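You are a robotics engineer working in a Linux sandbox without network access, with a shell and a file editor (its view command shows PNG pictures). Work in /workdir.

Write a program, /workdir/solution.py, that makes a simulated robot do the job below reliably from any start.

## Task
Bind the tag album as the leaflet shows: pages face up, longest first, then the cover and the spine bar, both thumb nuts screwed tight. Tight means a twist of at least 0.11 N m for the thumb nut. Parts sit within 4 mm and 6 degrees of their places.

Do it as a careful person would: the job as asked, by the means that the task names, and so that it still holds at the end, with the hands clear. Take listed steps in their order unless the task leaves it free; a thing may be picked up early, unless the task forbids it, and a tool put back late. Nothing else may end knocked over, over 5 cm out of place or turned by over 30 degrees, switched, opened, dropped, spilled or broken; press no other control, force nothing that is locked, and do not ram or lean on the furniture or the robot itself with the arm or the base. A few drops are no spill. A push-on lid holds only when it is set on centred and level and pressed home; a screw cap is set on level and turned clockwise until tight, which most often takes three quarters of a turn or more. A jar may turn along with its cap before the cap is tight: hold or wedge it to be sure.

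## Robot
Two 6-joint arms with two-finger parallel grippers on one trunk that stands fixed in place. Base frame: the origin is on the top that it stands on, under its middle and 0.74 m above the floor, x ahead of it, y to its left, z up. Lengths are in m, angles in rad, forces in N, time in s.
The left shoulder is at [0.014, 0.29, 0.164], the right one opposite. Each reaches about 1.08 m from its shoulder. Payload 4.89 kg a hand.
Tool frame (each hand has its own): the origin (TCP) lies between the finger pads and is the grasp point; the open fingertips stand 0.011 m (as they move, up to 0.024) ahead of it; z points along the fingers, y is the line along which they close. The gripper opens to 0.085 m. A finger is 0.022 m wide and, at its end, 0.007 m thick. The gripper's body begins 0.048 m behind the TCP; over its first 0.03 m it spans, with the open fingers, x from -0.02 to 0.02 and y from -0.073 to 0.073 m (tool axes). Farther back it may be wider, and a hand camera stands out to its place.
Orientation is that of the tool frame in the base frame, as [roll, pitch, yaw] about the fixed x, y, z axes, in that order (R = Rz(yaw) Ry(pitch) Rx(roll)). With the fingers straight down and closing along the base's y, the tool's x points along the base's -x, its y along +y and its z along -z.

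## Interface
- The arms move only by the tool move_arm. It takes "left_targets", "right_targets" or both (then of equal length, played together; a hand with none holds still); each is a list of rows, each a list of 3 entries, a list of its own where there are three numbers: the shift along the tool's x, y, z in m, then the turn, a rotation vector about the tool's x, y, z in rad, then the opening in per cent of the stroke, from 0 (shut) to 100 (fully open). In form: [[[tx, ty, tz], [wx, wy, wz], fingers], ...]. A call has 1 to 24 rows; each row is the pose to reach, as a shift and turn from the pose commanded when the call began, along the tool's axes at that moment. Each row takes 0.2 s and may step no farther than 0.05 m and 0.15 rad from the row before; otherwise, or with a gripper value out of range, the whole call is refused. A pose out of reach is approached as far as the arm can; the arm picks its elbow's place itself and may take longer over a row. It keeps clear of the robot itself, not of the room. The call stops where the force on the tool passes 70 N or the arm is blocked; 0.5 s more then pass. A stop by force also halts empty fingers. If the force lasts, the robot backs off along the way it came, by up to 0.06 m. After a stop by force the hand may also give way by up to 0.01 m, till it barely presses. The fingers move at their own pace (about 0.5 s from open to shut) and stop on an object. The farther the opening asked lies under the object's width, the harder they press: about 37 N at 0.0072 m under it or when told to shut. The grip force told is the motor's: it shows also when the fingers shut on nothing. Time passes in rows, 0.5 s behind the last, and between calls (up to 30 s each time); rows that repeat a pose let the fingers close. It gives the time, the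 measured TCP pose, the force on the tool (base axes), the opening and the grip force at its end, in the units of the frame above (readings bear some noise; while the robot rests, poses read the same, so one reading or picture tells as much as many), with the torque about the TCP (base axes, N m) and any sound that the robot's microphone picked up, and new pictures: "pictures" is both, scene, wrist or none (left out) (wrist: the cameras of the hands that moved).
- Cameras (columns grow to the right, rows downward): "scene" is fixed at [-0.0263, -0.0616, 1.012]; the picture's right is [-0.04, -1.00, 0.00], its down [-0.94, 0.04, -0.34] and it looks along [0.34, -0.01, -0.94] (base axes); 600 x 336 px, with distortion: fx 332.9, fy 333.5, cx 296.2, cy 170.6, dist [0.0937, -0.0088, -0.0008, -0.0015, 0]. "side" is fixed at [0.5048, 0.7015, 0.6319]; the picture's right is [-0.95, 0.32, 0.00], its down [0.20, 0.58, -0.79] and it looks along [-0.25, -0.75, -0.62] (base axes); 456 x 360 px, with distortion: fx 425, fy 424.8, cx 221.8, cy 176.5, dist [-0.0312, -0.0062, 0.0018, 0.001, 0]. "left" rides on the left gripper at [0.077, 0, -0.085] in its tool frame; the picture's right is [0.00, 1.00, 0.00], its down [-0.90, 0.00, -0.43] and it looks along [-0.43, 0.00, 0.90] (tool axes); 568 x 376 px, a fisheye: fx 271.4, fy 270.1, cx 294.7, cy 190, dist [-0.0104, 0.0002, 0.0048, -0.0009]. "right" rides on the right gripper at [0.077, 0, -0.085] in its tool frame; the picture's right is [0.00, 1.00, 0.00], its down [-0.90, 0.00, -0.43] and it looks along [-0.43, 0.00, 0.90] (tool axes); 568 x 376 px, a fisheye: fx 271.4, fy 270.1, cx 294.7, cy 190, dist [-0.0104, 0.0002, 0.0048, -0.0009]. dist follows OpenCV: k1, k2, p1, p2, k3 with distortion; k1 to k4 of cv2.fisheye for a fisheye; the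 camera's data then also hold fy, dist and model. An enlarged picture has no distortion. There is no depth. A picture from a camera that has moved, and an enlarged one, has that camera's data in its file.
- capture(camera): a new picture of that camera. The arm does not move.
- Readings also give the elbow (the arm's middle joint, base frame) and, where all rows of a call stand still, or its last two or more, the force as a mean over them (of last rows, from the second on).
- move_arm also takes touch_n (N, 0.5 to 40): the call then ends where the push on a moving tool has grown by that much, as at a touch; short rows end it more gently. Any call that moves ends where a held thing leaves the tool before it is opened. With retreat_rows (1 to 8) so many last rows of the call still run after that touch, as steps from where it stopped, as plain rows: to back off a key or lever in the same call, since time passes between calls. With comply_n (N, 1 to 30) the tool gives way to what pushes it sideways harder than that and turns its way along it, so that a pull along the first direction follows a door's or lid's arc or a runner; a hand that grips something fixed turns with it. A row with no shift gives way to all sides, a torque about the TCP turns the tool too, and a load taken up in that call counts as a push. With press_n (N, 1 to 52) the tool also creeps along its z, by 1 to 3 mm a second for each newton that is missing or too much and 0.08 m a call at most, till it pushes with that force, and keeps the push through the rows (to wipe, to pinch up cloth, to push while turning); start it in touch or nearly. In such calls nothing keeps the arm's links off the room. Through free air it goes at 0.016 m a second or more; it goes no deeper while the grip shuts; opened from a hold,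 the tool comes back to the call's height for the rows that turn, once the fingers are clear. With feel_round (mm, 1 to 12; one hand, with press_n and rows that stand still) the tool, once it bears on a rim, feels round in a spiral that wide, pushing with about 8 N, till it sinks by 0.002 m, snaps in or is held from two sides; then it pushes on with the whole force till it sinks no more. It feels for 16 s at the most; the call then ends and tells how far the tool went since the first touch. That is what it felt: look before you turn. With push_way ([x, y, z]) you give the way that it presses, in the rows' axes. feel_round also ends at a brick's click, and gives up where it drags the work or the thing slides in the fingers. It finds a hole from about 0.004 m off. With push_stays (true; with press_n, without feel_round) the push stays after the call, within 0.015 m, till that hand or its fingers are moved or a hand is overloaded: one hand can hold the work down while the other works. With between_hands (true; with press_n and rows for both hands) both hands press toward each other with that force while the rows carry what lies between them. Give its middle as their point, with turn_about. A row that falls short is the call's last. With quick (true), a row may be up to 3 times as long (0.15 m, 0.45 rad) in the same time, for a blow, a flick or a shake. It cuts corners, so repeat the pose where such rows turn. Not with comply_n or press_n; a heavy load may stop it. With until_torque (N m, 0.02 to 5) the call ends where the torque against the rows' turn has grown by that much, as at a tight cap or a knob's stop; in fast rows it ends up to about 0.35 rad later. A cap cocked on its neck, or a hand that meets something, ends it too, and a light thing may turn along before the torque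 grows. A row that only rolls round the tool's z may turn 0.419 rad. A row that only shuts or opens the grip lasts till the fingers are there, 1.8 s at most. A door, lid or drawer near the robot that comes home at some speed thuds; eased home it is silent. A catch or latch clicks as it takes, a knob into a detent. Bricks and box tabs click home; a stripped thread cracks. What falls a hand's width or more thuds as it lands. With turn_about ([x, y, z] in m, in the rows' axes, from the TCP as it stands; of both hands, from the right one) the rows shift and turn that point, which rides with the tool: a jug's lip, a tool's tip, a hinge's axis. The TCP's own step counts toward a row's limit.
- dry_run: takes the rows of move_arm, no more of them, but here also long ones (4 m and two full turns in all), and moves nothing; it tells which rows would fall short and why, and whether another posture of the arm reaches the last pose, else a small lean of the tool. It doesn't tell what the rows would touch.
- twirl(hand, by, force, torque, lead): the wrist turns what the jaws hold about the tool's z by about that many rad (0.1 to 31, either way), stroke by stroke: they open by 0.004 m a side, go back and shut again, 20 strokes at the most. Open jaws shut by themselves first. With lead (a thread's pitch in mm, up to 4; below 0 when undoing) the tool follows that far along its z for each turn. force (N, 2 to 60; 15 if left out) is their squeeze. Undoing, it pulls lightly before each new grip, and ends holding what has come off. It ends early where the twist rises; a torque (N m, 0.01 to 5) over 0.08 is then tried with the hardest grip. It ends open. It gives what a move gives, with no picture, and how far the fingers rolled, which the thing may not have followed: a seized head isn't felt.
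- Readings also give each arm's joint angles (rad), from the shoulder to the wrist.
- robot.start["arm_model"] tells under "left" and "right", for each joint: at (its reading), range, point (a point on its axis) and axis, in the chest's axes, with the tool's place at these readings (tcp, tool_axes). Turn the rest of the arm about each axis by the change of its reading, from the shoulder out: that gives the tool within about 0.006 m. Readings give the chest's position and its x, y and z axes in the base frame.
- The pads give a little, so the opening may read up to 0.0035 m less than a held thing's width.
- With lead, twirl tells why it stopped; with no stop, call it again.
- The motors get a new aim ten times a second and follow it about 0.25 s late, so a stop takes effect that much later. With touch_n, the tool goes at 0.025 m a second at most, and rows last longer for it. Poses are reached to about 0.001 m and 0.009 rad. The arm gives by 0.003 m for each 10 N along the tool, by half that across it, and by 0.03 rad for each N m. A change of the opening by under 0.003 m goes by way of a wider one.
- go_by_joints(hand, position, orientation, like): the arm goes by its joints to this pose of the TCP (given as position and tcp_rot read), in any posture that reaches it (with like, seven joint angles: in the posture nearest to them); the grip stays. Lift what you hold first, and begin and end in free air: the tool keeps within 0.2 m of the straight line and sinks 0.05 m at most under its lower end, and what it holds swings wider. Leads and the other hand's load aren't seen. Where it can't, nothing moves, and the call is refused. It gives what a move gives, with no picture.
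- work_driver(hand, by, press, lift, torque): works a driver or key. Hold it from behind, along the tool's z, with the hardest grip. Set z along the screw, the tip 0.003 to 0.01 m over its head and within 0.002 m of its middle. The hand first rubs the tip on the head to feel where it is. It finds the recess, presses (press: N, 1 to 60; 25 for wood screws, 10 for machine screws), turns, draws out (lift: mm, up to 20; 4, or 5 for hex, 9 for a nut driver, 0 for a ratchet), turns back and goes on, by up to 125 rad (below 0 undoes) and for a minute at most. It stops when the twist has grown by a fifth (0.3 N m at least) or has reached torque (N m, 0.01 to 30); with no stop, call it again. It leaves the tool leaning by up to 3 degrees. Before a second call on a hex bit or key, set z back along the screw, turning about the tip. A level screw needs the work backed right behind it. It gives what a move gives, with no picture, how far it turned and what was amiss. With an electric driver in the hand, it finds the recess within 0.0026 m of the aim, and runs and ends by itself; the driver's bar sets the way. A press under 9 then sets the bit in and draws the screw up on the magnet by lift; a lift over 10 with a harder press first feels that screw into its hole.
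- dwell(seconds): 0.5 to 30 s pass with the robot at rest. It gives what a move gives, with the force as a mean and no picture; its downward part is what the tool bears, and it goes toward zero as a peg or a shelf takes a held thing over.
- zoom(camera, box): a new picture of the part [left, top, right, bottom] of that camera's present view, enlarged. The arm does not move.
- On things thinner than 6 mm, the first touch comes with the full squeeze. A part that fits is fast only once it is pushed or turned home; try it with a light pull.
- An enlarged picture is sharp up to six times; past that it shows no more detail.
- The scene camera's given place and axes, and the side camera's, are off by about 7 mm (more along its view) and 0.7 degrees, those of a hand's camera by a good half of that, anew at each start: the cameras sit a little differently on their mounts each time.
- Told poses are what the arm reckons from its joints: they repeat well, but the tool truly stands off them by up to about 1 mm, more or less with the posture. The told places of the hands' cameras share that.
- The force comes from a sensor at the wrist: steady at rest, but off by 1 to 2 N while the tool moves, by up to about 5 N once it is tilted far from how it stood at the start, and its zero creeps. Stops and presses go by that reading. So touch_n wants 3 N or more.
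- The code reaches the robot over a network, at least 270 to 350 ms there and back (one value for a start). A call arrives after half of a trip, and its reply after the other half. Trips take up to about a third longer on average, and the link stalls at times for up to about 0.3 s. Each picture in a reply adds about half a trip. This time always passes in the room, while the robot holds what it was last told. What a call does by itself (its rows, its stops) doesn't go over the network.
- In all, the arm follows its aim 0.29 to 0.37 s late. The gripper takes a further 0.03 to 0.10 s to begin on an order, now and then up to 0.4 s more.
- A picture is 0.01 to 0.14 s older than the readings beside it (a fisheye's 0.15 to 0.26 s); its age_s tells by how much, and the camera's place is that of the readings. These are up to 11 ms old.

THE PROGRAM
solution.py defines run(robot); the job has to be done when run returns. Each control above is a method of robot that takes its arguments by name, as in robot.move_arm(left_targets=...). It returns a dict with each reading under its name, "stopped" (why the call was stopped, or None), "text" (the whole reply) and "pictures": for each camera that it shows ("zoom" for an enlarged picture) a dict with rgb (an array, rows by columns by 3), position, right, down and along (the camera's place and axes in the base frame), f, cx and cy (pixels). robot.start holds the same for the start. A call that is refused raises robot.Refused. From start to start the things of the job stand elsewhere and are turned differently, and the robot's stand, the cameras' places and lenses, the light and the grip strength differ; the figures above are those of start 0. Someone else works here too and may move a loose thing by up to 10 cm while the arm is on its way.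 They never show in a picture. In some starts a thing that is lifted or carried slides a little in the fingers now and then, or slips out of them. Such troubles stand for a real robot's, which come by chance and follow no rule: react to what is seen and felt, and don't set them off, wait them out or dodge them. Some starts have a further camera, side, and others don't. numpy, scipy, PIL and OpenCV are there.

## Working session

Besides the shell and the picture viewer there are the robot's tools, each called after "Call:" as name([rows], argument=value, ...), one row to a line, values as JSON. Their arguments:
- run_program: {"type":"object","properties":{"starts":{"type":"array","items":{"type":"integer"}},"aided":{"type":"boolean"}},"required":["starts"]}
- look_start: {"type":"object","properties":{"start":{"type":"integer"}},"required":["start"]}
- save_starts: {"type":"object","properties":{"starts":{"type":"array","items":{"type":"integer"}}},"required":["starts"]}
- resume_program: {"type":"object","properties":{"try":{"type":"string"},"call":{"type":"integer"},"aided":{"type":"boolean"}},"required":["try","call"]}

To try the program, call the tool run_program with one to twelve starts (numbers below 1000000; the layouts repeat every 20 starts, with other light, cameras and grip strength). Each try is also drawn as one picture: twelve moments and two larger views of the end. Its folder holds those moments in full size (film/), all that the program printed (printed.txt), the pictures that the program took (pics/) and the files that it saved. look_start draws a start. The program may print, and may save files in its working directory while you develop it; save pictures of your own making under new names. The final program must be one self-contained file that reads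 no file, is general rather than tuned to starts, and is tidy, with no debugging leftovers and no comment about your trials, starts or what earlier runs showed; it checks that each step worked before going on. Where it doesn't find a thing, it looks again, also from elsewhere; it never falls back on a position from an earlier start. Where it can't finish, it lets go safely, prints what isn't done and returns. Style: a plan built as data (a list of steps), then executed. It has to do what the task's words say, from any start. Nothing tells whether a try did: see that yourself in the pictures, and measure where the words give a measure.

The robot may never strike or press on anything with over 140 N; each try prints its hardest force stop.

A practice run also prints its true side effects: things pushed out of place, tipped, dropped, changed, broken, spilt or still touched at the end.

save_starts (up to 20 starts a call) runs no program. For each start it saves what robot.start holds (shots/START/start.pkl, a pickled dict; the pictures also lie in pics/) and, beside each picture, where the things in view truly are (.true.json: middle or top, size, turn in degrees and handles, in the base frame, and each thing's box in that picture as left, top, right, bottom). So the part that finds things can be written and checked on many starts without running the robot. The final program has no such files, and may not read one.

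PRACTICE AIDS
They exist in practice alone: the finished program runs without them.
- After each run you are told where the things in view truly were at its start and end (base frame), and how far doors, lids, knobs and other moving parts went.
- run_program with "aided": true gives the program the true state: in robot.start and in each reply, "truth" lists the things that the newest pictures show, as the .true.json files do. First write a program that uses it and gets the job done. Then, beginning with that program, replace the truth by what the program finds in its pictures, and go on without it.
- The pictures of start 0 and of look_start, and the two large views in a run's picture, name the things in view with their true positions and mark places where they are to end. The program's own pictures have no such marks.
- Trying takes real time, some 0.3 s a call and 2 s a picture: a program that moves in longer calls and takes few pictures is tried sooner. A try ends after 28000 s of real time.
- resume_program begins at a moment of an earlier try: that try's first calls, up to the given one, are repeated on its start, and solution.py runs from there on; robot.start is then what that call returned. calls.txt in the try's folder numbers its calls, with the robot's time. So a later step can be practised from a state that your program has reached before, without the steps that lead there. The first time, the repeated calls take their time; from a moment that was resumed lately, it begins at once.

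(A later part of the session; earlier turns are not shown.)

View /tmp/m0.png

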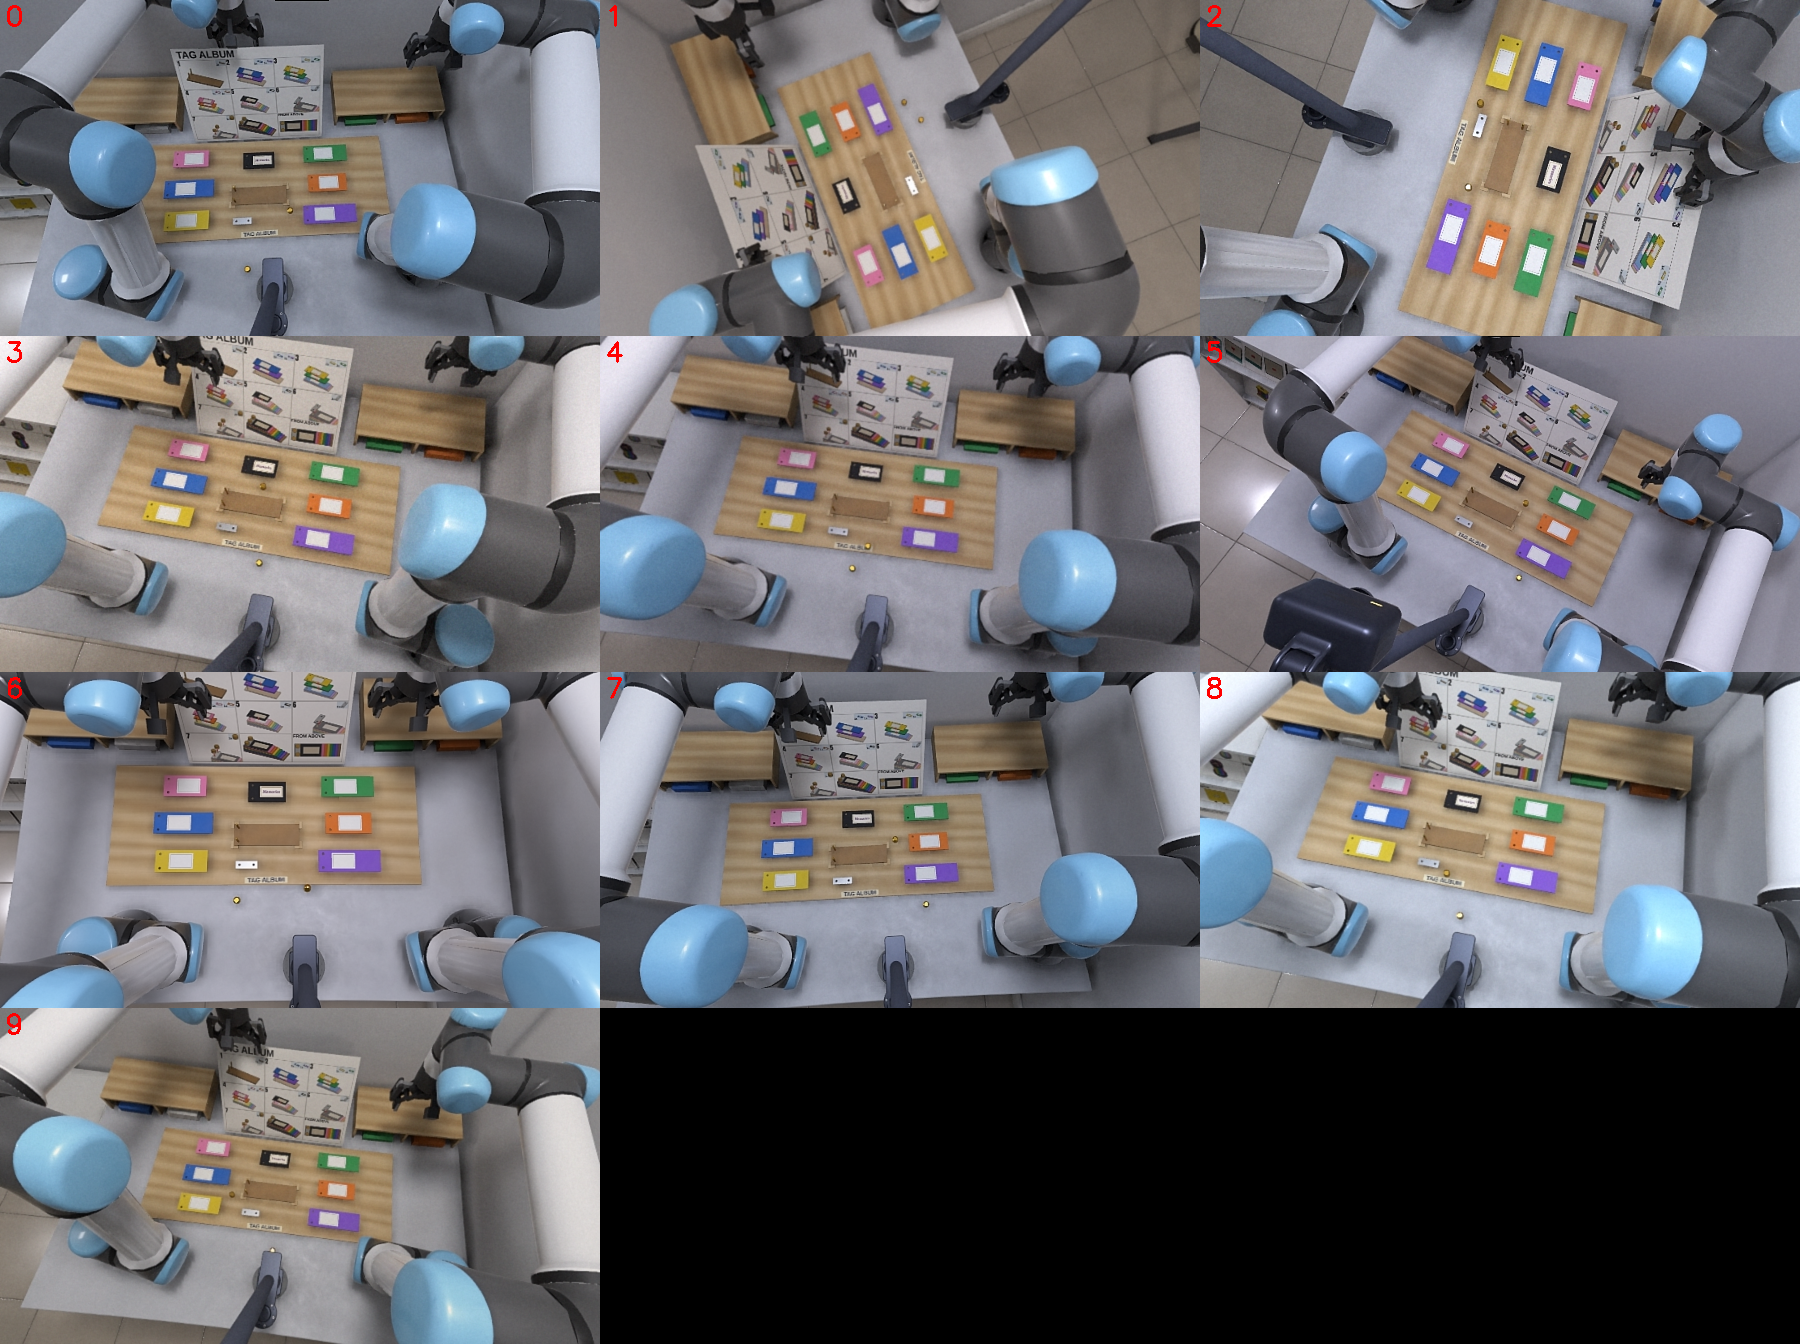

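View /tmp/m1.png

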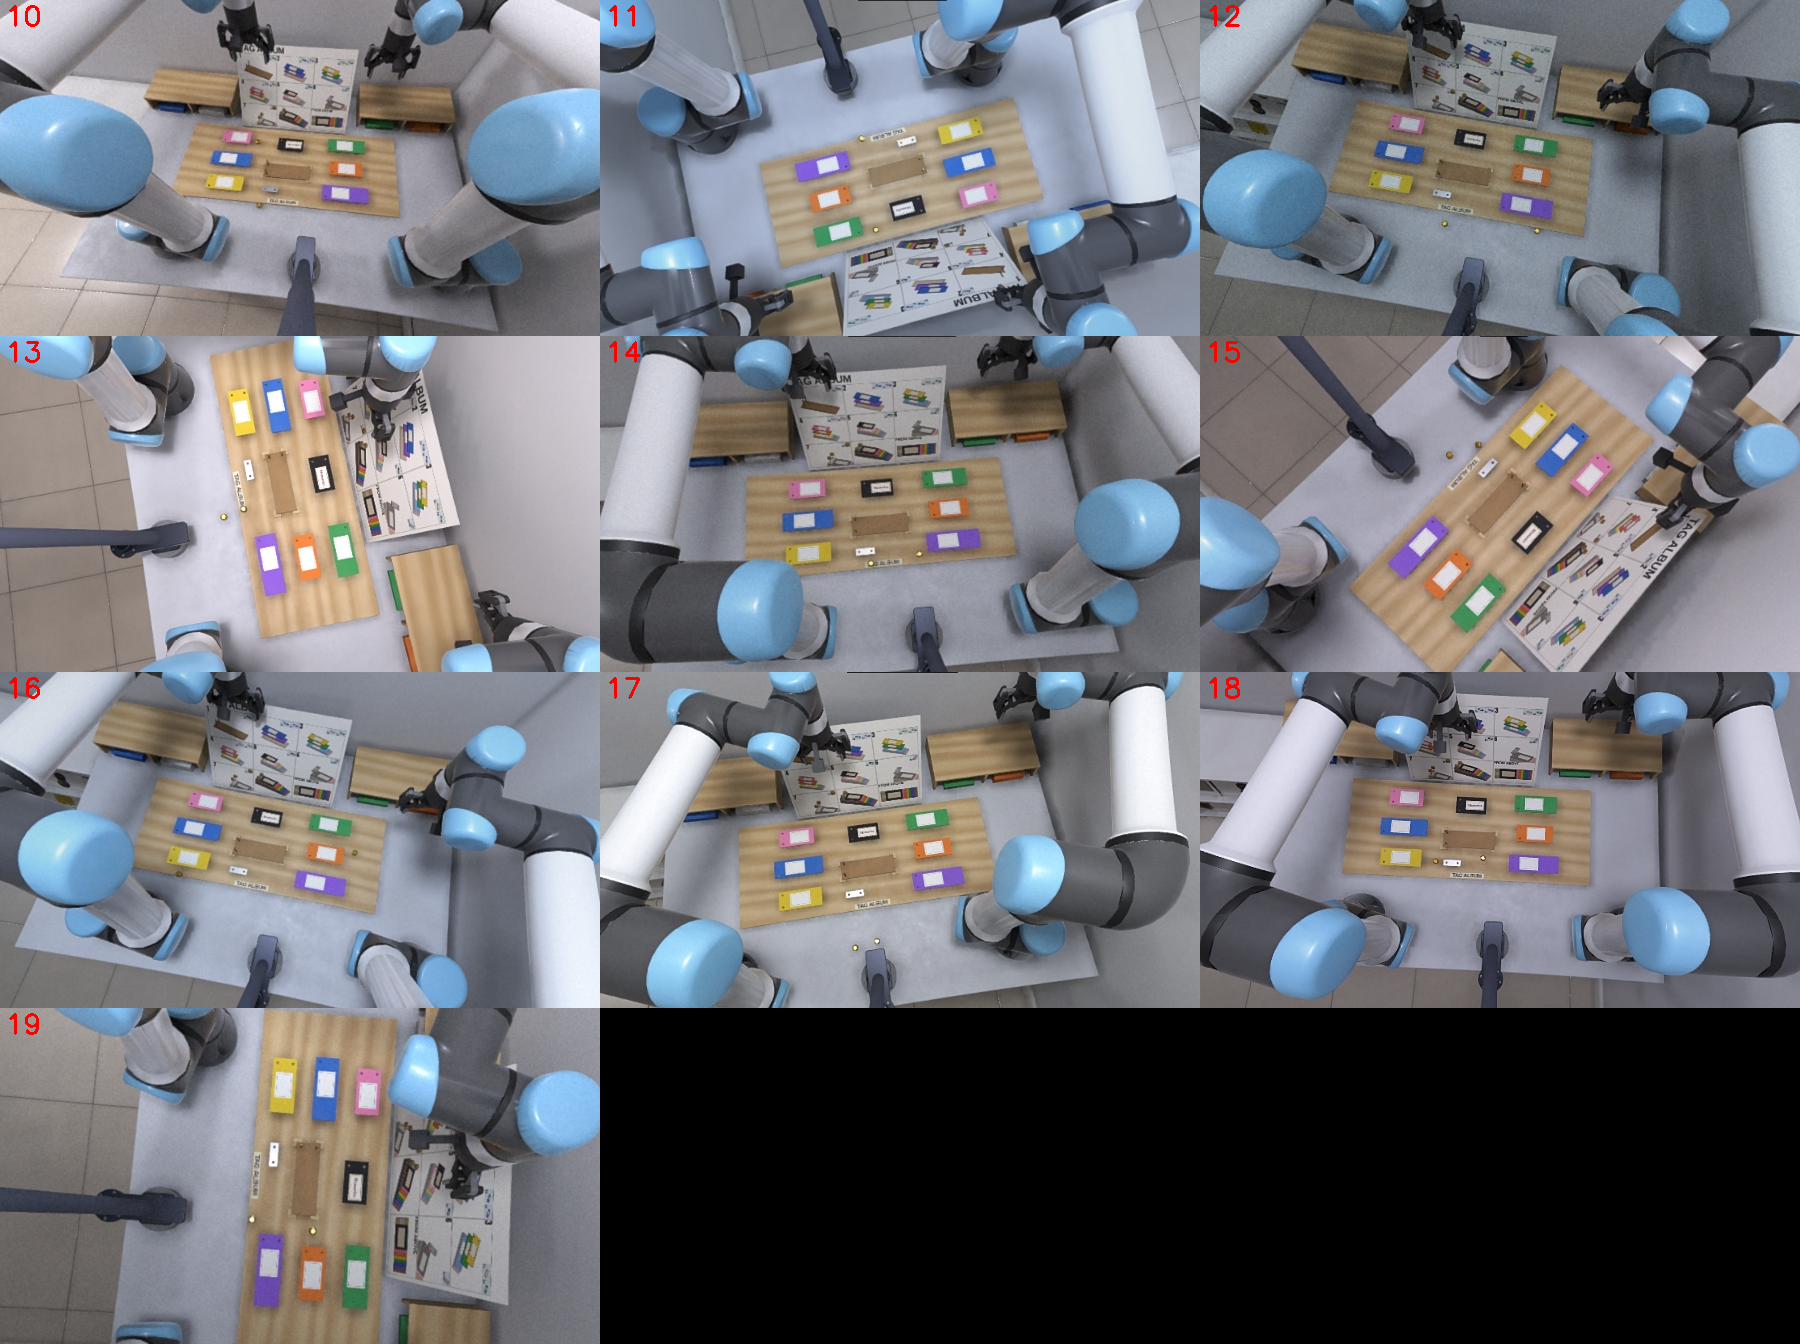

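```bash
cd /workdir; grep -E "=====|nut|back|board" truth.txt | cut -c1-220; grep -E "page|cover|spine" truth.txt | awk '{$1=$1};1' | sed -E 's/\[[-0-9., ]+\] //' | sort | uniq -c
```

```text
===== 0 ['scene', 'right', 'left', 'side'] [0.6433, 0.0719, 0.256] [0.5054, -0.4134, 0.3175] [3.141, 0.0, -3.141] [-3.14, 0.0, -3.14] [0.0001, 0.0001, 0.164] [-0.0263 -0.0616  1.012 ] (336, 600, 3) (376, 568, 3)
   album back [0.275, 0.045, 0.031] [0.17, 0.056, 0.046] -90.0 0 [0.008, 0.054] 
   tag album board [0.305, 0.045, 0.009] [0.8, 0.32, 0.017] -90.0 0 [0.0, 0.017] 
   thumb nut [0.057, 0.08, 0.007] [0.018, 0.018, 0.014] 95.0 0 [0.0, 0.014] 
   thumb nut [0.221, -0.05, 0.015] [0.018, 0.018, 0.014] 7.0 0 [0.008, 0.022] 
===== 1 ['scene', 'right', 'left', 'side'] [0.6186, 0.2182, 0.2621] [0.4789, -0.2917, 0.2609] [3.141, 0.002, -3.141] [3.14, 0.002, -3.14] [-0.0001, -0.0, 0.1641] [0.3167 0.2044 0.9965] (336, 600, 3) (376, 568, 3)
   album back [0.325, 0.095, 0.031] [0.17, 0.056, 0.046] -90.0 0 [0.008, 0.054] 
   tag album board [0.355, 0.095, 0.009] [0.8, 0.32, 0.017] -90.0 0 [0.0, 0.017] 
   thumb nut [0.134, -0.035, 0.007] [0.018, 0.018, 0.014] 129.0 0 [0.0, 0.014] 
   thumb nut [0.161, -0.108, 0.007] [0.018, 0.018, 0.014] -83.0 0 [0.0, 0.014] 
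===== 2 ['scene', 'right', 'left', 'side'] [0.6432, 0.0745, 0.2489] [0.4725, -0.3588, 0.2624] [-3.142, 0.0, -3.141] [-3.142, 0.0, -3.141] [-0.0, 0.0001, 0.1641] [ 0.3511 -0.1426  1.0087] (336, 600, 3) (376, 568, 3)
   album back [0.325, 0.045, 0.031] [0.17, 0.056, 0.046] -90.0 0 [0.008, 0.054] 
   tag album board [0.355, 0.045, 0.009] [0.8, 0.32, 0.017] -90.0 0 [0.0, 0.017] 
   thumb nut [0.263, -0.052, 0.015] [0.018, 0.018, 0.014] 60.0 0 [0.008, 0.022] 
   thumb nut [0.23, 0.148, 0.015] [0.018, 0.018, 0.014] 175.0 0 [0.008, 0.022] 
===== 3 ['scene', 'right', 'left', 'side'] [0.5101, 0.2337, 0.2878] [0.6054, -0.3483, 0.2848] [-3.142, 0.0, -3.141] [-3.142, 0.0, 3.141] [0.0, 0.0001, 0.164] [-0.035  -0.111   1.0366] (336, 600, 3) (376, 568, 3)
   album back [0.325, 0.095, 0.031] [0.17, 0.056, 0.046] -90.0 0 [0.008, 0.054] 
   tag album board [0.355, 0.095, 0.009] [0.8, 0.32, 0.017] -90.0 0 [0.0, 0.017] 
   thumb nut [0.382, 0.074, 0.015] [0.018, 0.018, 0.014] -52.0 0 [0.008, 0.022] 
   thumb nut [0.166, 0.039, 0.007] [0.018, 0.018, 0.014] 175.0 0 [0.0, 0.014] 
===== 4 ['scene', 'right', 'left', 'side'] [0.5241, 0.2004, 0.3325] [0.572, -0.2746, 0.3048] [3.142, 0.0, 3.141] [3.141, 0.0, 3.141] [-0.0, 0.0001, 0.164] [ 0.0049 -0.0505  1.0247] (336, 600, 3) (376, 568, 3)
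   album back [0.325, 0.095, 0.031] [0.17, 0.056, 0.046] -90.0 0 [0.008, 0.054] 
   tag album board [0.355, 0.095, 0.009] [0.8, 0.32, 0.017] -90.0 0 [0.0, 0.017] 
   thumb nut [0.146, 0.087, 0.007] [0.018, 0.018, 0.014] -102.0 0 [0.0, 0.014] 
   thumb nut [0.213, 0.053, 0.015] [0.018, 0.018, 0.014] 6.0 0 [0.008, 0.022] 
===== 5 ['scene', 'right', 'left', 'side'] [0.5882, 0.2126, 0.3158] [0.4663, -0.3118, 0.2934] [-3.141, 0.0, -3.14] [-3.14, 0.002, 3.141] [0.0001, 0.0001, 0.1639] [-0.0899 -0.1477  1.2997] (336, 600, 3) (376, 568, 3)
   album back [0.325, 0.095, 0.031] [0.17, 0.056, 0.046] -90.0 0 [0.008, 0.054] 
   tag album board [0.355, 0.095, 0.009] [0.8, 0.32, 0.017] -90.0 0 [0.0, 0.017] 
   thumb nut [0.171, -0.082, 0.007] [0.018, 0.018, 0.014] 146.0 0 [0.0, 0.014] 
   thumb nut [0.388, 0.004, 0.015] [0.018, 0.018, 0.014] 62.0 0 [0.008, 0.022] 
===== 6 ['scene', 'right', 'left', 'side'] [0.5032, 0.2487, 0.3047] [0.5264, -0.193, 0.2711] [-3.142, 0.002, 3.14] [-3.141, -0.002, -3.141] [0.0, 0.0, 0.1639] [0.1139 0.0226 1.0062] (336, 600, 3) (376, 568, 3)
   album back [0.325, 0.095, 0.031] [0.17, 0.056, 0.046] -90.0 0 [0.008, 0.054] 
   tag album board [0.355, 0.095, 0.009] [0.8, 0.32, 0.017] -90.0 0 [0.0, 0.017] 
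   thumb nut [0.156, 0.169, 0.007] [0.018, 0.018, 0.014] -85.0 0 [0.0, 0.014] 
   thumb nut [0.185, -0.011, 0.01] [0.018, 0.018, 0.014] -40.0 33 [-0.002, 0.023] 
===== 7 ['scene', 'right', 'left', 'side'] [0.5265, 0.1932, 0.3504] [0.5692, -0.3119, 0.3433] [3.142, 0.0, 3.141] [-3.141, 0.0, -3.14] [-0.0001, -0.0, 0.164] [0.0178 0.0147 1.0617] (336, 600, 3) (376, 568, 3)
   album back [0.325, 0.095, 0.031] [0.17, 0.056, 0.046] -90.0 0 [0.008, 0.054] 
   tag album board [0.355, 0.095, 0.009] [0.8, 0.32, 0.017] -90.0 0 [0.0, 0.017] 
   thumb nut [0.165, -0.098, 0.007] [0.018, 0.018, 0.014] -172.0 0 [0.0, 0.014] 
   thumb nut [0.368, -0.018, 0.015] [0.018, 0.018, 0.014] 1.0 0 [0.008, 0.022] 
===== 8 ['scene', 'right', 'left', 'side'] [0.5194, 0.2111, 0.2443] [0.5523, -0.28, 0.3487] [-3.141, -0.002, -3.142] [3.142, 0.0, -3.142] [-0.0001, 0.0001, 0.1641] [-0.0098 -0.094   1.0277] (336, 600, 3) (376, 568, 3)
   album back [0.325, 0.095, 0.031] [0.17, 0.056, 0.046] -90.0 0 [0.008, 0.054] 
   tag album board [0.355, 0.095, 0.009] [0.8, 0.32, 0.017] -90.0 0 [0.0, 0.017] 
   thumb nut [0.124, 0.032, 0.007] [0.018, 0.018, 0.014] -7.0 0 [0.0, 0.014] 
   thumb nut [0.226, 0.091, 0.015] [0.018, 0.018, 0.014] -8.0 0 [0.008, 0.022] 
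===== 9 ['scene', 'right', 'left', 'side'] [0.5854, 0.1532, 0.2932] [0.459, -0.323, 0.2886] [3.142, -0.001, -3.138] [-3.141, 0.0, -3.14] [-0.0001, -0.0, 0.1641] [-0.0271 -0.0768  0.9604] (336, 600, 3) (376, 568, 3)
   album back [0.275, 0.045, 0.031] [0.17, 0.056, 0.046] -90.0 0 [0.008, 0.054] 
   tag album board [0.305, 0.045, 0.009] [0.8, 0.32, 0.017] -90.0 0 [0.0, 0.017] 
   thumb nut [0.248, 0.166, 0.015] [0.018, 0.018, 0.014] -37.0 0 [0.008, 0.022] 
   thumb nut [0.089, 0.009, 0.007] [0.018, 0.018, 0.014] -154.0 0 [0.0, 0.014] 
===== 10 ['scene', 'right', 'left', 'side'] [0.5204, 0.2108, 0.3324] [0.5715, -0.1989, 0.2591] [3.14, 0.0, 3.141] [-3.141, 0.0, -3.142] [0.0, -0.0001, 0.1639] [-0.0934  0.008   0.837 ] (336, 600, 3) (376, 568, 3)
   album back [0.325, 0.095, 0.031] [0.17, 0.056, 0.046] -90.0 0 [0.008, 0.054] 
   tag album board [0.355, 0.095, 0.009] [0.8, 0.32, 0.017] -90.0 0 [0.0, 0.017] 
   thumb nut [0.444, 0.225, 0.015] [0.018, 0.018, 0.014] -48.0 0 [0.008, 0.022] 
   thumb nut [0.182, 0.174, 0.009] [0.018, 0.018, 0.014] -95.0 90 [-0.002, 0.02] 
===== 11 ['scene', 'right', 'left', 'side'] [0.6562, 0.2853, 0.2774] [0.5514, -0.2615, 0.26] [3.141, 0.0, 3.141] [3.141, 0.0, -3.141] [0.0, 0.0001, 0.1641] [0.4246 0.0693 1.0301] (336, 600, 3) (376, 568, 3)
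   tag album board [0.355, 0.095, 0.009] [0.8, 0.32, 0.017] -90.0 0 [0.0, 0.017] 
   thumb nut [0.201, 0.014, 0.015] [0.018, 0.018, 0.014] 135.0 0 [0.008, 0.022] 
   thumb nut [0.478, -0.012, 0.015] [0.018, 0.018, 0.014] 85.0 0 [0.008, 0.022] 
===== 12 ['scene', 'right', 'left', 'side'] [0.591, 0.1944, 0.2811] [0.4776, -0.2951, 0.2937] [-3.141, 0.0, -3.141] [3.141, 0.002, 3.14] [0.0, 0.0001, 0.1639] [ 0.0736 -0.059   0.9888] (336, 600, 3) (376, 568, 3)
   album back [0.325, 0.095, 0.031] [0.17, 0.056, 0.046] -90.0 0 [0.008, 0.054] 
   tag album board [0.355, 0.095, 0.009] [0.8, 0.32, 0.017] -90.0 0 [0.0, 0.017] 
   thumb nut [0.186, -0.164, 0.007] [0.018, 0.018, 0.014] -58.0 0 [0.0, 0.014] 
   thumb nut [0.157, 0.118, 0.007] [0.018, 0.018, 0.014] -158.0 0 [0.0, 0.014] 
===== 13 ['scene', 'right', 'left', 'side'] [0.5422, 0.1434, 0.3029] [0.6513, -0.3129, 0.3217] [3.142, 0.0, 3.141] [3.142, 0.0, -3.142] [-0.0001, -0.0, 0.1641] [ 0.3398 -0.1303  1.1065] (336, 600, 3) (376, 568, 3)
   album back [0.325, 0.095, 0.031] [0.17, 0.056, 0.046] -90.0 0 [0.008, 0.054] 
   tag album board [0.355, 0.095, 0.009] [0.8, 0.32, 0.017] -90.0 0 [0.0, 0.017] 
   thumb nut [0.211, 0.041, 0.015] [0.018, 0.018, 0.014] -14.0 0 [0.008, 0.022] 
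   thumb nut [0.152, 0.031, 0.007] [0.018, 0.018, 0.014] 46.0 0 [0.0, 0.014] 
===== 14 ['scene', 'right', 'left', 'side'] [0.592, 0.233, 0.3314] [0.65, -0.2599, 0.2533] [-3.141, 0.0, -3.142] [-3.141, 0.0, -3.142] [0.0001, 0.0001, 0.164] [0.0808 0.081  1.0566] (336, 600, 3) (376, 568, 3)
   album back [0.325, 0.095, 0.031] [0.17, 0.056, 0.046] -90.0 0 [0.008, 0.054] 
   tag album board [0.355, 0.095, 0.009] [0.8, 0.32, 0.017] -90.0 0 [0.0, 0.017] 
   thumb nut [0.208, 0.131, 0.015] [0.018, 0.018, 0.014] -175.0 0 [0.008, 0.022] 
   thumb nut [0.223, -0.014, 0.015] [0.018, 0.018, 0.014] -153.0 0 [0.008, 0.022] 
===== 15 ['scene', 'right', 'left', 'side'] [0.5647, 0.2869, 0.2738] [0.6278, -0.3415, 0.2665] [3.141, 0.0, -3.14] [-3.141, 0.0, 3.141] [0.0, -0.0003, 0.1641] [ 0.4291 -0.0839  1.1122] (336, 600, 3) (376, 568, 3)
   tag album board [0.305, 0.095, 0.009] [0.8, 0.32, 0.017] -90.0 0 [0.0, 0.017] 
   thumb nut [0.131, 0.177, 0.009] [0.018, 0.018, 0.014] -130.0 90 [-0.002, 0.02] 
   thumb nut [0.095, 0.105, 0.007] [0.018, 0.018, 0.014] 31.0 0 [0.0, 0.014] 
===== 16 ['scene', 'right', 'left', 'side'] [0.6372, 0.1927, 0.2608] [0.4533, -0.3305, 0.2519] [-3.141, 0.0, 3.142] [3.141, 0.002, -3.14] [-0.0, 0.0002, 0.164] [ 0.1093 -0.0689  0.9955] (336, 600, 3) (376, 568, 3)
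   album back [0.325, 0.095, 0.031] [0.17, 0.056, 0.046] -90.0 0 [0.008, 0.054] 
   tag album board [0.355, 0.095, 0.009] [0.8, 0.32, 0.017] -90.0 0 [0.0, 0.017] 
   thumb nut [0.377, -0.215, 0.015] [0.018, 0.018, 0.014] 97.0 0 [0.008, 0.022] 
   thumb nut [0.199, 0.327, 0.015] [0.018, 0.018, 0.014] 152.0 0 [0.008, 0.022] 
===== 17 ['scene', 'right', 'left', 'side'] [0.5582, 0.0572, 0.3021] [0.6013, -0.4538, 0.3221] [3.142, 0.0, 3.141] [3.141, 0.0, -3.141] [0.0, 0.0, 0.1639] [ 0.0779 -0.0595  1.0928] (336, 600, 3) (376, 568, 3)
   album back [0.325, -0.005, 0.031] [0.17, 0.056, 0.046] -90.0 0 [0.008, 0.054] 
   tag album board [0.355, -0.005, 0.009] [0.8, 0.32, 0.017] -90.0 0 [0.0, 0.017] 
   thumb nut [0.096, -0.005, 0.007] [0.018, 0.018, 0.014] -20.0 0 [0.0, 0.014] 
   thumb nut [0.087, 0.062, 0.007] [0.018, 0.018, 0.014] -108.0 0 [0.0, 0.014] 
===== 18 ['scene', 'right', 'left', 'side'] [0.5443, 0.1362, 0.3004] [0.6075, -0.2613, 0.2969] [3.141, 0.0, -3.14] [-3.14, 0.0, 3.141] [-0.0003, -0.0, 0.1638] [0.1596 0.0011 1.0712] (336, 600, 3) (376, 568, 3)
   album back [0.325, 0.095, 0.031] [0.17, 0.056, 0.046] -90.0 0 [0.008, 0.054] 
   tag album board [0.355, 0.095, 0.009] [0.8, 0.32, 0.017] -90.0 0 [0.0, 0.017] 
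   thumb nut [0.266, 0.046, 0.015] [0.018, 0.018, 0.014] 86.0 0 [0.008, 0.022] 
   thumb nut [0.248, 0.199, 0.015] [0.018, 0.018, 0.014] -5.0 0 [0.008, 0.022] 
===== 19 ['scene', 'right', 'left', 'side'] [0.5474, 0.1239, 0.3363] [0.5004, -0.2533, 0.2986] [-3.142, 0.0, 3.142] [-3.141, -0.002, 3.141] [-0.0, -0.0, 0.164] [0.2977 0.0066 1.0337] (336, 600, 3) (376, 568, 3)
   album back [0.325, 0.095, 0.031] [0.17, 0.056, 0.046] -90.0 0 [0.008, 0.054] 
   tag album board [0.355, 0.095, 0.009] [0.8, 0.32, 0.017] -90.0 0 [0.0, 0.017] 
   thumb nut [0.349, -0.025, 0.015] [0.018, 0.018, 0.014] 127.0 0 [0.008, 0.022] 
   thumb nut [0.207, -0.009, 0.015] [0.018, 0.018, 0.014] 91.0 0 [0.008, 0.022] 
     20 album cover [0.1, 0.056, 0.004] -90.0 0 [0.017, 0.021]
     20 album page [0.11, 0.056, 0.004] -90.0 0 [0.017, 0.021]
     20 album page [0.12, 0.056, 0.004] -90.0 0 [0.017, 0.021]
     20 album page [0.13, 0.056, 0.004] -90.0 0 [0.017, 0.021]
     20 album page [0.14, 0.056, 0.004] -90.0 0 [0.017, 0.021]
     20 album page [0.15, 0.056, 0.004] -90.0 0 [0.017, 0.021]
     20 album page [0.16, 0.056, 0.004] -90.0 0 [0.017, 0.021]
     20 spine bar [0.02, 0.056, 0.004] 0.0 0 [0.017, 0.021]
```

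Call:
look_start(start=6)

```text
clock: 0.0
left_position: [0.5032, 0.2487, 0.3047]
left_tcp_rot: [-3.142, 0.002, 3.14]
left_ft_force: [0.0, 0.0, 0.0]
left_torque: [0.0, 0.0, 0.0]
left_width: 0.0851
left_gripper_force: 0.0
left_joint angles: [0.082, -0.082, 0.0, 1.756, 1.677, 1.571, 0.08]
left_elbow: [0.0251, 0.4161, 0.5879]
right_position: [0.5264, -0.193, 0.2711]
right_tcp_rot: [-3.141, -0.002, -3.141]
right_ft_force: [0.0, 0.0, 0.0]
right_torque: [0.0, 0.0, 0.0]
right_width: 0.0851
right_gripper_force: 0.0
right_joint angles: [0.19, 0.038, 0.0, 1.726, 1.763, 1.569, 0.192]
right_elbow: [0.0749, -0.41, 0.5889]
chest position: [0.0, 0.0, 0.1639]
chest axes: [[1.0, 0.0, 0.0], [0.0, 1.0, 0.0], [0.0, 0.0, 1.0]]
pictures: runs/002_start6/pics/000_scene.png, runs/002_start6/pics/000_right.png, runs/002_start6/pics/000_left.png, runs/002_start6/pics/000_side.png
```

```bash
cd /workdir; ls -R runs; python3 -c "
import pickle,numpy as np,cv2
ims=[]
for i in range(20):
    s=pickle.load(open(f'shots/{i}/start.pkl','rb'))
    im=s['pictures']['side']['rgb'][...,::-1].copy()
    print(i, im.shape, s['pictures']['side']['position'], s['pictures']['scene']['f'], s['pictures']['left']['f'],s['pictures']['left']['rgb'].shape, s['pictures']['left']['model'],s['pictures']['left']['position']-s['left_position'],s['pictures']['right']['position']-s['right_position'])
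    im=cv2.resize(im,(456,360))
    cv2.putText(im,str(i),(5,25),0,0.9,(0,0,255),2)
    ims.append(im)
cv2.imwrite(f'/tmp/m0.png',np.vstack([np.hstack(ims[r*4:r*4+4]) for r in range(5)]))
"
```

```text
runs:
002_start6

runs/002_start6:
pics

runs/002_start6/pics:
000_left.json
000_left.png
000_right.json
000_right.png
000_scene.json
000_scene.png
000_side.json
000_side.png
0 (360, 456, 3) [0.5048 0.7015 0.6319] 332.9 271.4 (376, 568, 3) fisheye [-0.0767  0.0004  0.0846] [-0.0769  0.0005  0.0843]
1 (360, 456, 3) [ 0.0021 -0.3359  0.8493] 319.2 271.4 (376, 568, 3) fisheye [-7.69e-02  1.00e-04  8.35e-02] [-0.0779 -0.0004  0.0845]
2 (360, 456, 3) [0.0238 0.6508 0.5897] 430.2 271.4 (376, 568, 3) fisheye [-0.0766 -0.0005  0.0851] [-0.0757 -0.0005  0.0846]
3 (360, 456, 3) [-0.1949  0.9896  0.8447] 395.9 271.4 (376, 568, 3) fisheye [-0.0768 -0.0006  0.0846] [-0.0766 -0.0011  0.0842]
4 (360, 456, 3) [0.3295 0.7127 0.788 ] 363.8 271.4 (376, 568, 3) fisheye [-0.0767  0.0001  0.0848] [-0.0773  0.0005  0.0845]
5 (360, 456, 3) [0.3488 0.6581 0.7546] 443.3 271.4 (376, 568, 3) fisheye [-0.077   0.0003  0.0848] [-0.0773  0.0009  0.0848]
6 (360, 456, 3) [0.116  0.7625 0.6658] 382.4 271.4 (376, 568, 3) fisheye [-0.0773 -0.0001  0.0851] [-0.0768 -0.0008  0.0844]
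7 (360, 456, 3) [0.1159 0.8056 0.655 ] 357.0 271.4 (376, 568, 3) fisheye [-0.0764 -0.0002  0.0848] [-0.0759  0.0002  0.0845]
8 (360, 456, 3) [0.0647 0.7867 0.6645] 391.2 271.4 (376, 568, 3) fisheye [-0.0771 -0.0005  0.085 ] [-0.0769 -0.0009  0.0844]
9 (360, 456, 3) [0.2813 0.7132 0.6284] 304.8 271.4 (376, 568, 3) fisheye [-0.077  -0.0007  0.0847] [-0.0772 -0.0008  0.0845]
10 (360, 456, 3) [0.1502 0.9658 1.0042] 247.8 271.4 (376, 568, 3) fisheye [-0.0764  0.0008  0.0849] [-0.0768  0.0011  0.0845]
11 (360, 456, 3) [0.0976 0.7479 0.6267] 340.2 271.4 (376, 568, 3) fisheye [-0.0767 -0.0007  0.0848] [-0.0758 -0.0006  0.0844]
12 (360, 456, 3) [0.063  0.7054 0.6503] 316.8 271.4 (376, 568, 3) fisheye [-0.0762  0.0003  0.0847] [-0.0762  0.0008  0.0844]
13 (360, 456, 3) [-0.0704  0.7592  0.6278] 402.4 271.4 (376, 568, 3) fisheye [-7.63e-02  1.00e-04  8.50e-02] [-0.0759  0.0003  0.0844]
14 (360, 456, 3) [0.0345 0.7242 0.7282] 345.5 271.4 (376, 568, 3) fisheye [-0.0763 -0.0001  0.0848] [-0.0761 -0.0003  0.0843]
15 (360, 456, 3) [0.0288 0.7729 0.6924] 443.5 271.4 (376, 568, 3) fisheye [-0.0772  0.0004  0.085 ] [-0.0775  0.0006  0.0844]
16 (360, 456, 3) [0.2925 1.0135 1.435 ] 300.1 271.4 (376, 568, 3) fisheye [-0.0763 -0.0006  0.085 ] [-0.0759 -0.0004  0.0844]
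17 (360, 456, 3) [0.3398 0.7017 0.6915] 347.2 271.4 (376, 568, 3) fisheye [-0.0771  0.0007  0.0851] [-0.0776  0.0004  0.084 ]
18 (360, 456, 3) [0.0629 0.8546 0.5301] 324.8 271.4 (376, 568, 3) fisheye [-0.0786  0.      0.0842] [-0.0778 -0.0004  0.0843]
19 (360, 456, 3) [-0.0262  0.6738  0.6957] 439.5 271.4 (376, 568, 3) fisheye [-0.0775  0.0003  0.0851] [-0.0777  0.0002  0.0843]
```

View /tmp/m0.png

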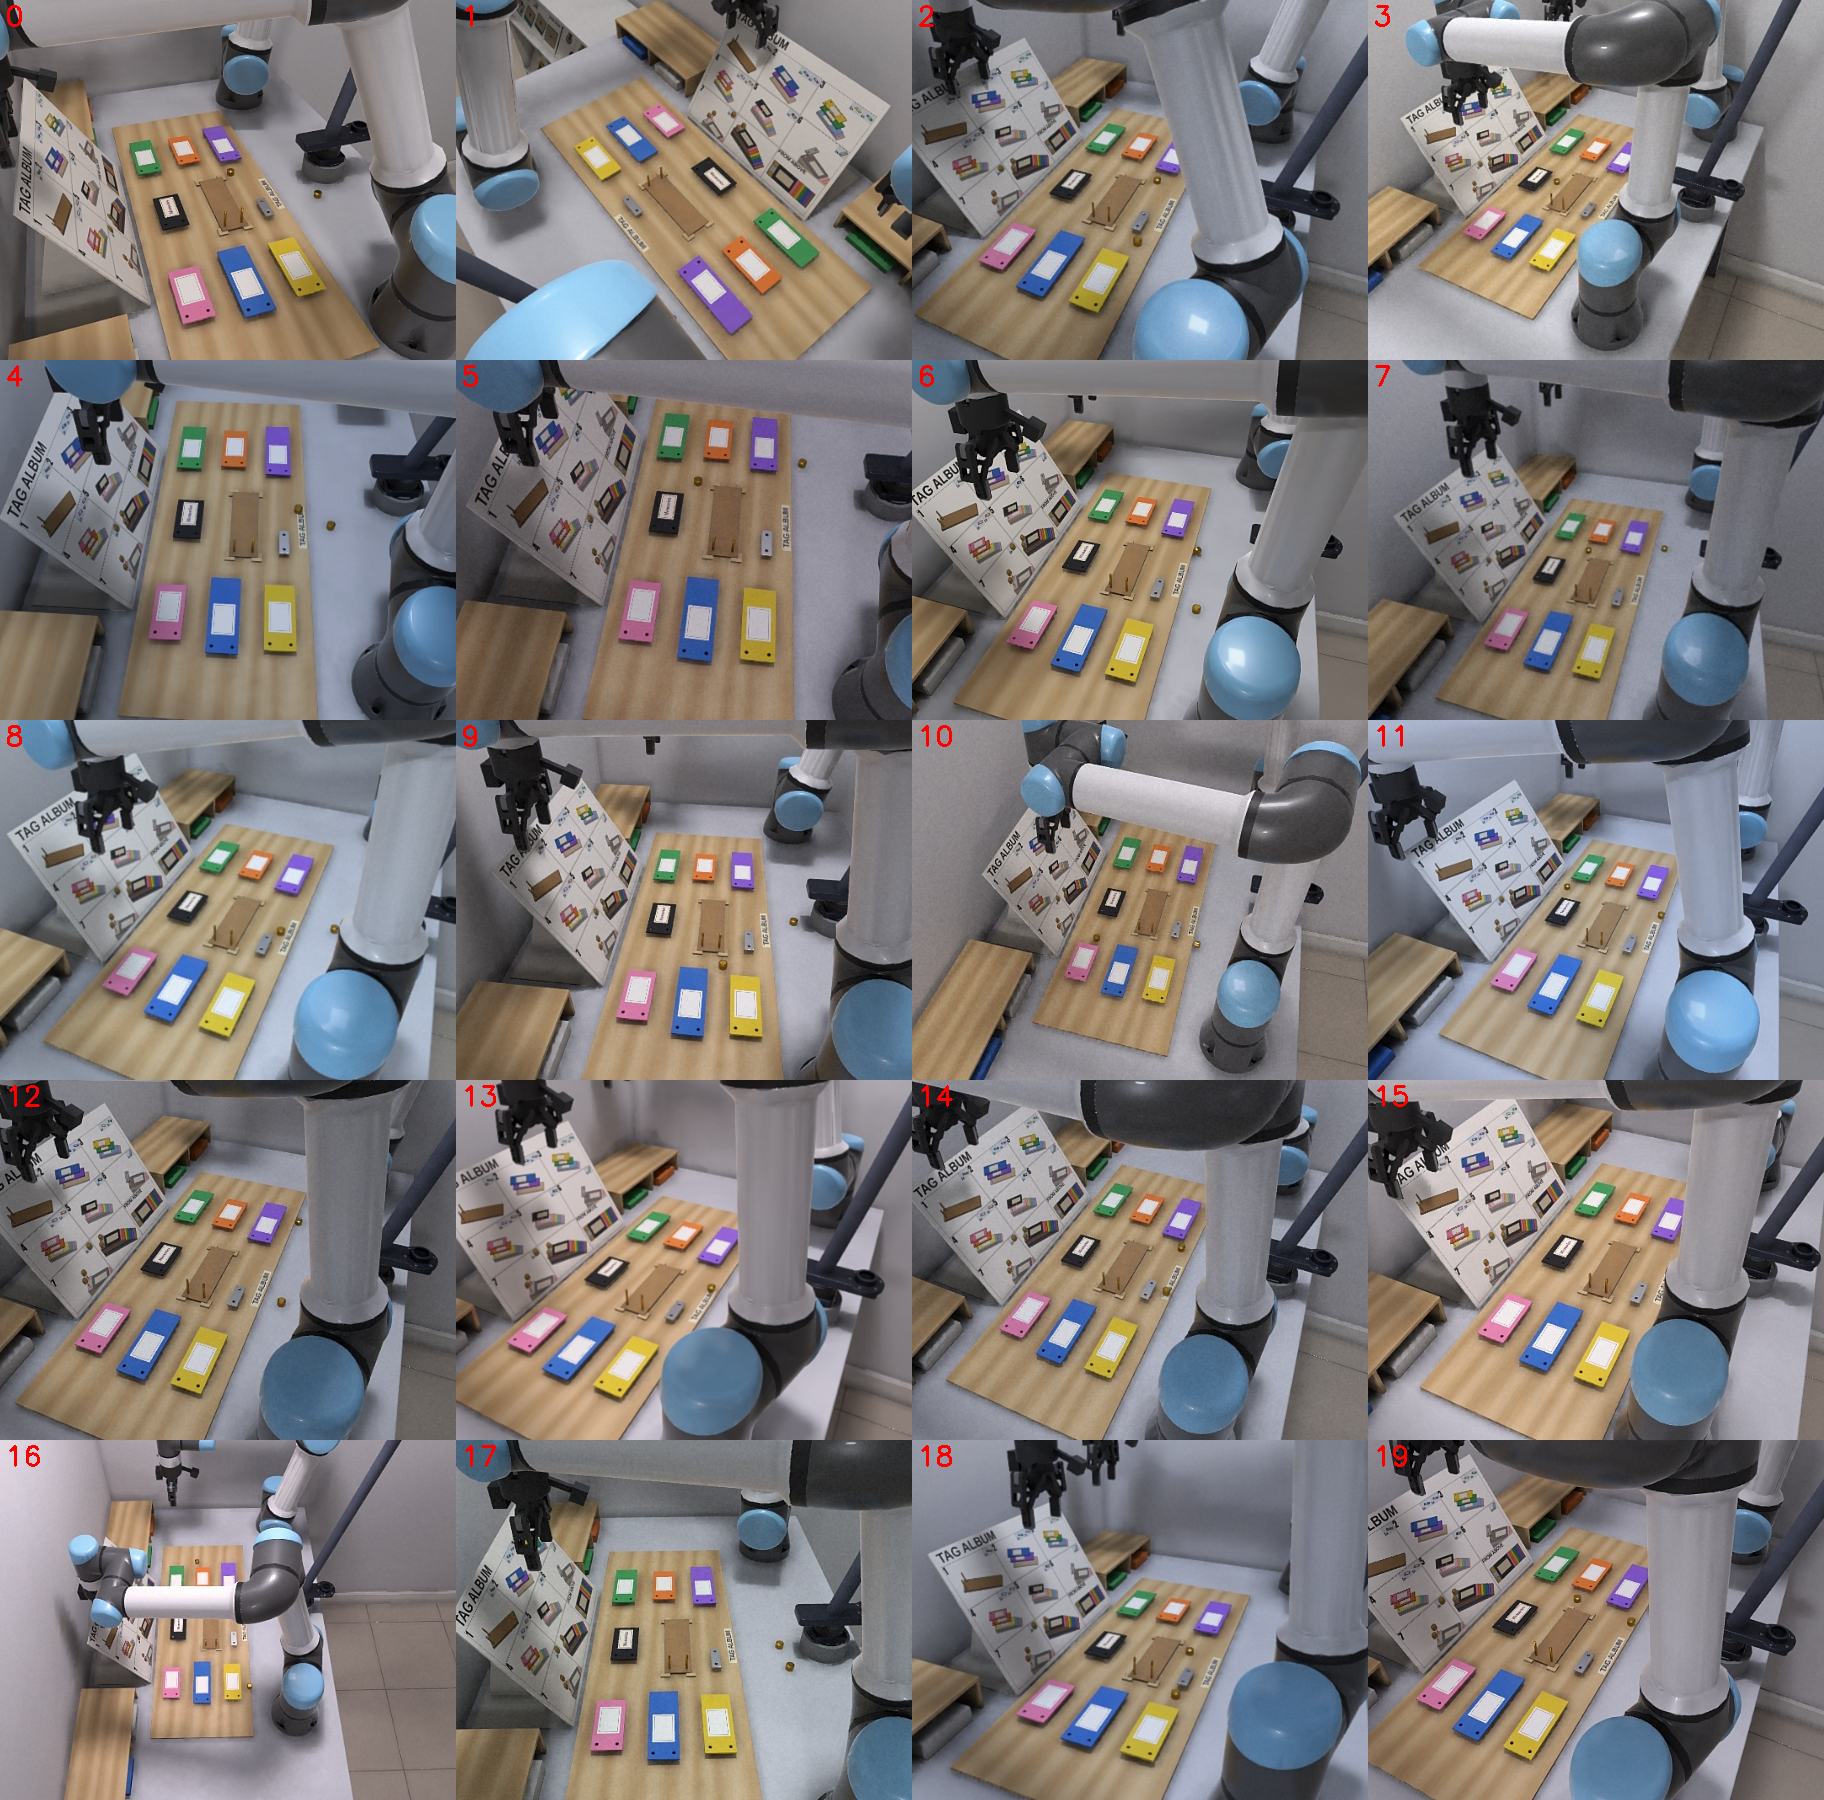

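View /workdir/runs/002_start6/pics/000_scene.png

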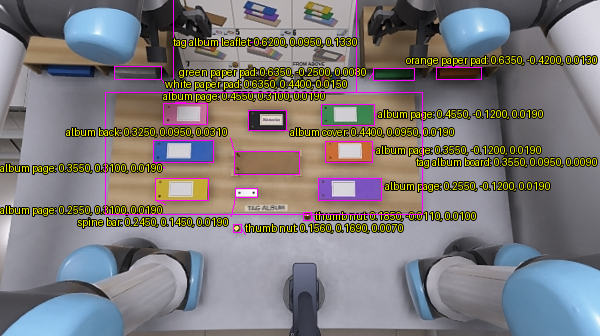

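```bash
mkdir -p /workdir/dev; cd /workdir; cat > dev/base.py <<'EOF'
import numpy as np, cv2, pickle
from scipy.spatial.transform import Rotation as Rot

def down(yaw):
    """tool pointing down, its x (camera side) along the given base heading"""
    c,s=np.cos(yaw),np.sin(yaw)
    return np.array([[c,s,0],[s,-c,0],[0,0,-1.]])

class Bot:
    def __init__(s,robot):
        s.r=robot; s.last=dict(robot.start); s.grip={'left':100,'right':100}; s.n=0
    def pose(s,h):
        return np.array(s.last[h+'_position']),Rot.from_euler('xyz',s.last[h+'_tcp_rot']).as_matrix()
    def take(s,rep):
        s.last.update(rep); return rep
    def rows(s,h,p,R,grip,step=0.04,turn=0.13):
        p0,R0=s.pose(h)
        d=R0.T@(np.array(p)-p0); w=Rot.from_matrix(R0.T@R).as_rotvec()
        n=int(max(1,np.ceil(np.linalg.norm(d)/step),np.ceil(np.linalg.norm(w)/turn)))
        return [[list(map(float,d*k/n)),list(map(float,w*k/n)),float(grip)] for k in range(1,n+1)]
    def move(s,h,p,R=None,grip=None,step=0.04,turn=0.13,hold=0,pictures='none',**kw):
        if R is None: R=s.pose(h)[1]
        if grip is not None: s.grip[h]=grip
        while True:
            rows=s.rows(h,p,R,s.grip[h],step,turn)
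            rows+= [rows[-1]]*hold
            if len(rows)<=24: break
            rep=s.take(s.r.move_arm(**{h+'_targets':rows[:min(24,len(rows)//2)]},pictures='none',**kw))
            if rep['stopped']: return rep
        return s.take(s.r.move_arm(**{h+'_targets':rows},pictures=pictures,**kw))
    def show(s,h,tag=''):
        L=s.last
        print(tag,h,'t',L['clock'],'p',L[h+'_position'],'r',L[h+'_tcp_rot'],'F',L[h+'_ft_force'],'T',L[h+'_torque'],'w',L[h+'_width'],'g',L[h+'_gripper_force'],'q',L[h+'_joint angles'],'stop',L['stopped'])
    def save(s,name,rep):
        pickle.dump(rep,open(name+'.pkl','wb'))
EOF
cat dev/base.py > solution.py; cat >> solution.py <<'EOF'

def run(robot):
    b=Bot(robot)
    print([t for t in dir(robot) if not t.startswith('_')])
    r=robot.zoom(camera='scene',box=[165,35,335,145]); print(r['text']); print({k:(v if k!='rgb' else v.shape) for k,v in r['pictures']['zoom'].items()})
    r=robot.zoom(camera='scene',box=[225,180,305,230])
    r=robot.zoom(camera='side',box=[190,160,290,240])
    p,R=b.pose('left')
    b.move('left',[p[0],p[1],0.35]); b.show('left')
    b.move('left',[0.40,0.05,0.35]); b.show('left')
    R2=Rot.from_euler('y',-0.5).as_matrix()@R
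    r=b.move('left',[0.38,0.045,0.25],R2,pictures='wrist'); b.show('left'); print(r['text'])
    for box in ([100,20,300,150],[200,20,400,150],[300,20,500,150],[100,100,300,230],[200,100,400,230],[300,100,500,230]):
        r=robot.zoom(camera='left',box=box)
    print({k:(v if k!='rgb' else v.shape) for k,v in r['pictures']['zoom'].items()})
    b.move('left',[0.275,0.06,0.2],down(np.pi),pictures='wrist'); b.show('left')
    b.move('left',[0.275,0.06,0.12],down(np.pi/2),pictures='both'); b.show('left')
    r=robot.zoom(camera='left',box=[220,30,370,130])
    b.move('left',[0.275,0.06,0.08],down(np.pi/2),pictures='wrist'); b.show('left')
    r=robot.zoom(camera='left',box=[220,30,370,130])
    b.move('left',[0.221,-0.05,0.08],down(np.pi/2),pictures='wrist'); b.show('left')
    b.move('left',[0.221,-0.05,0.05],down(np.pi/2),pictures='wrist'); b.show('left')
    r=robot.zoom(camera='left',box=[245,180,345,280])
    b.move('left',[0.195,0.095,0.08],down(np.pi/2))
    b.move('left',[0.195,0.095,0.05],down(np.pi/2),pictures='wrist'); b.show('left')
EOF
```

```text
(no output)
```

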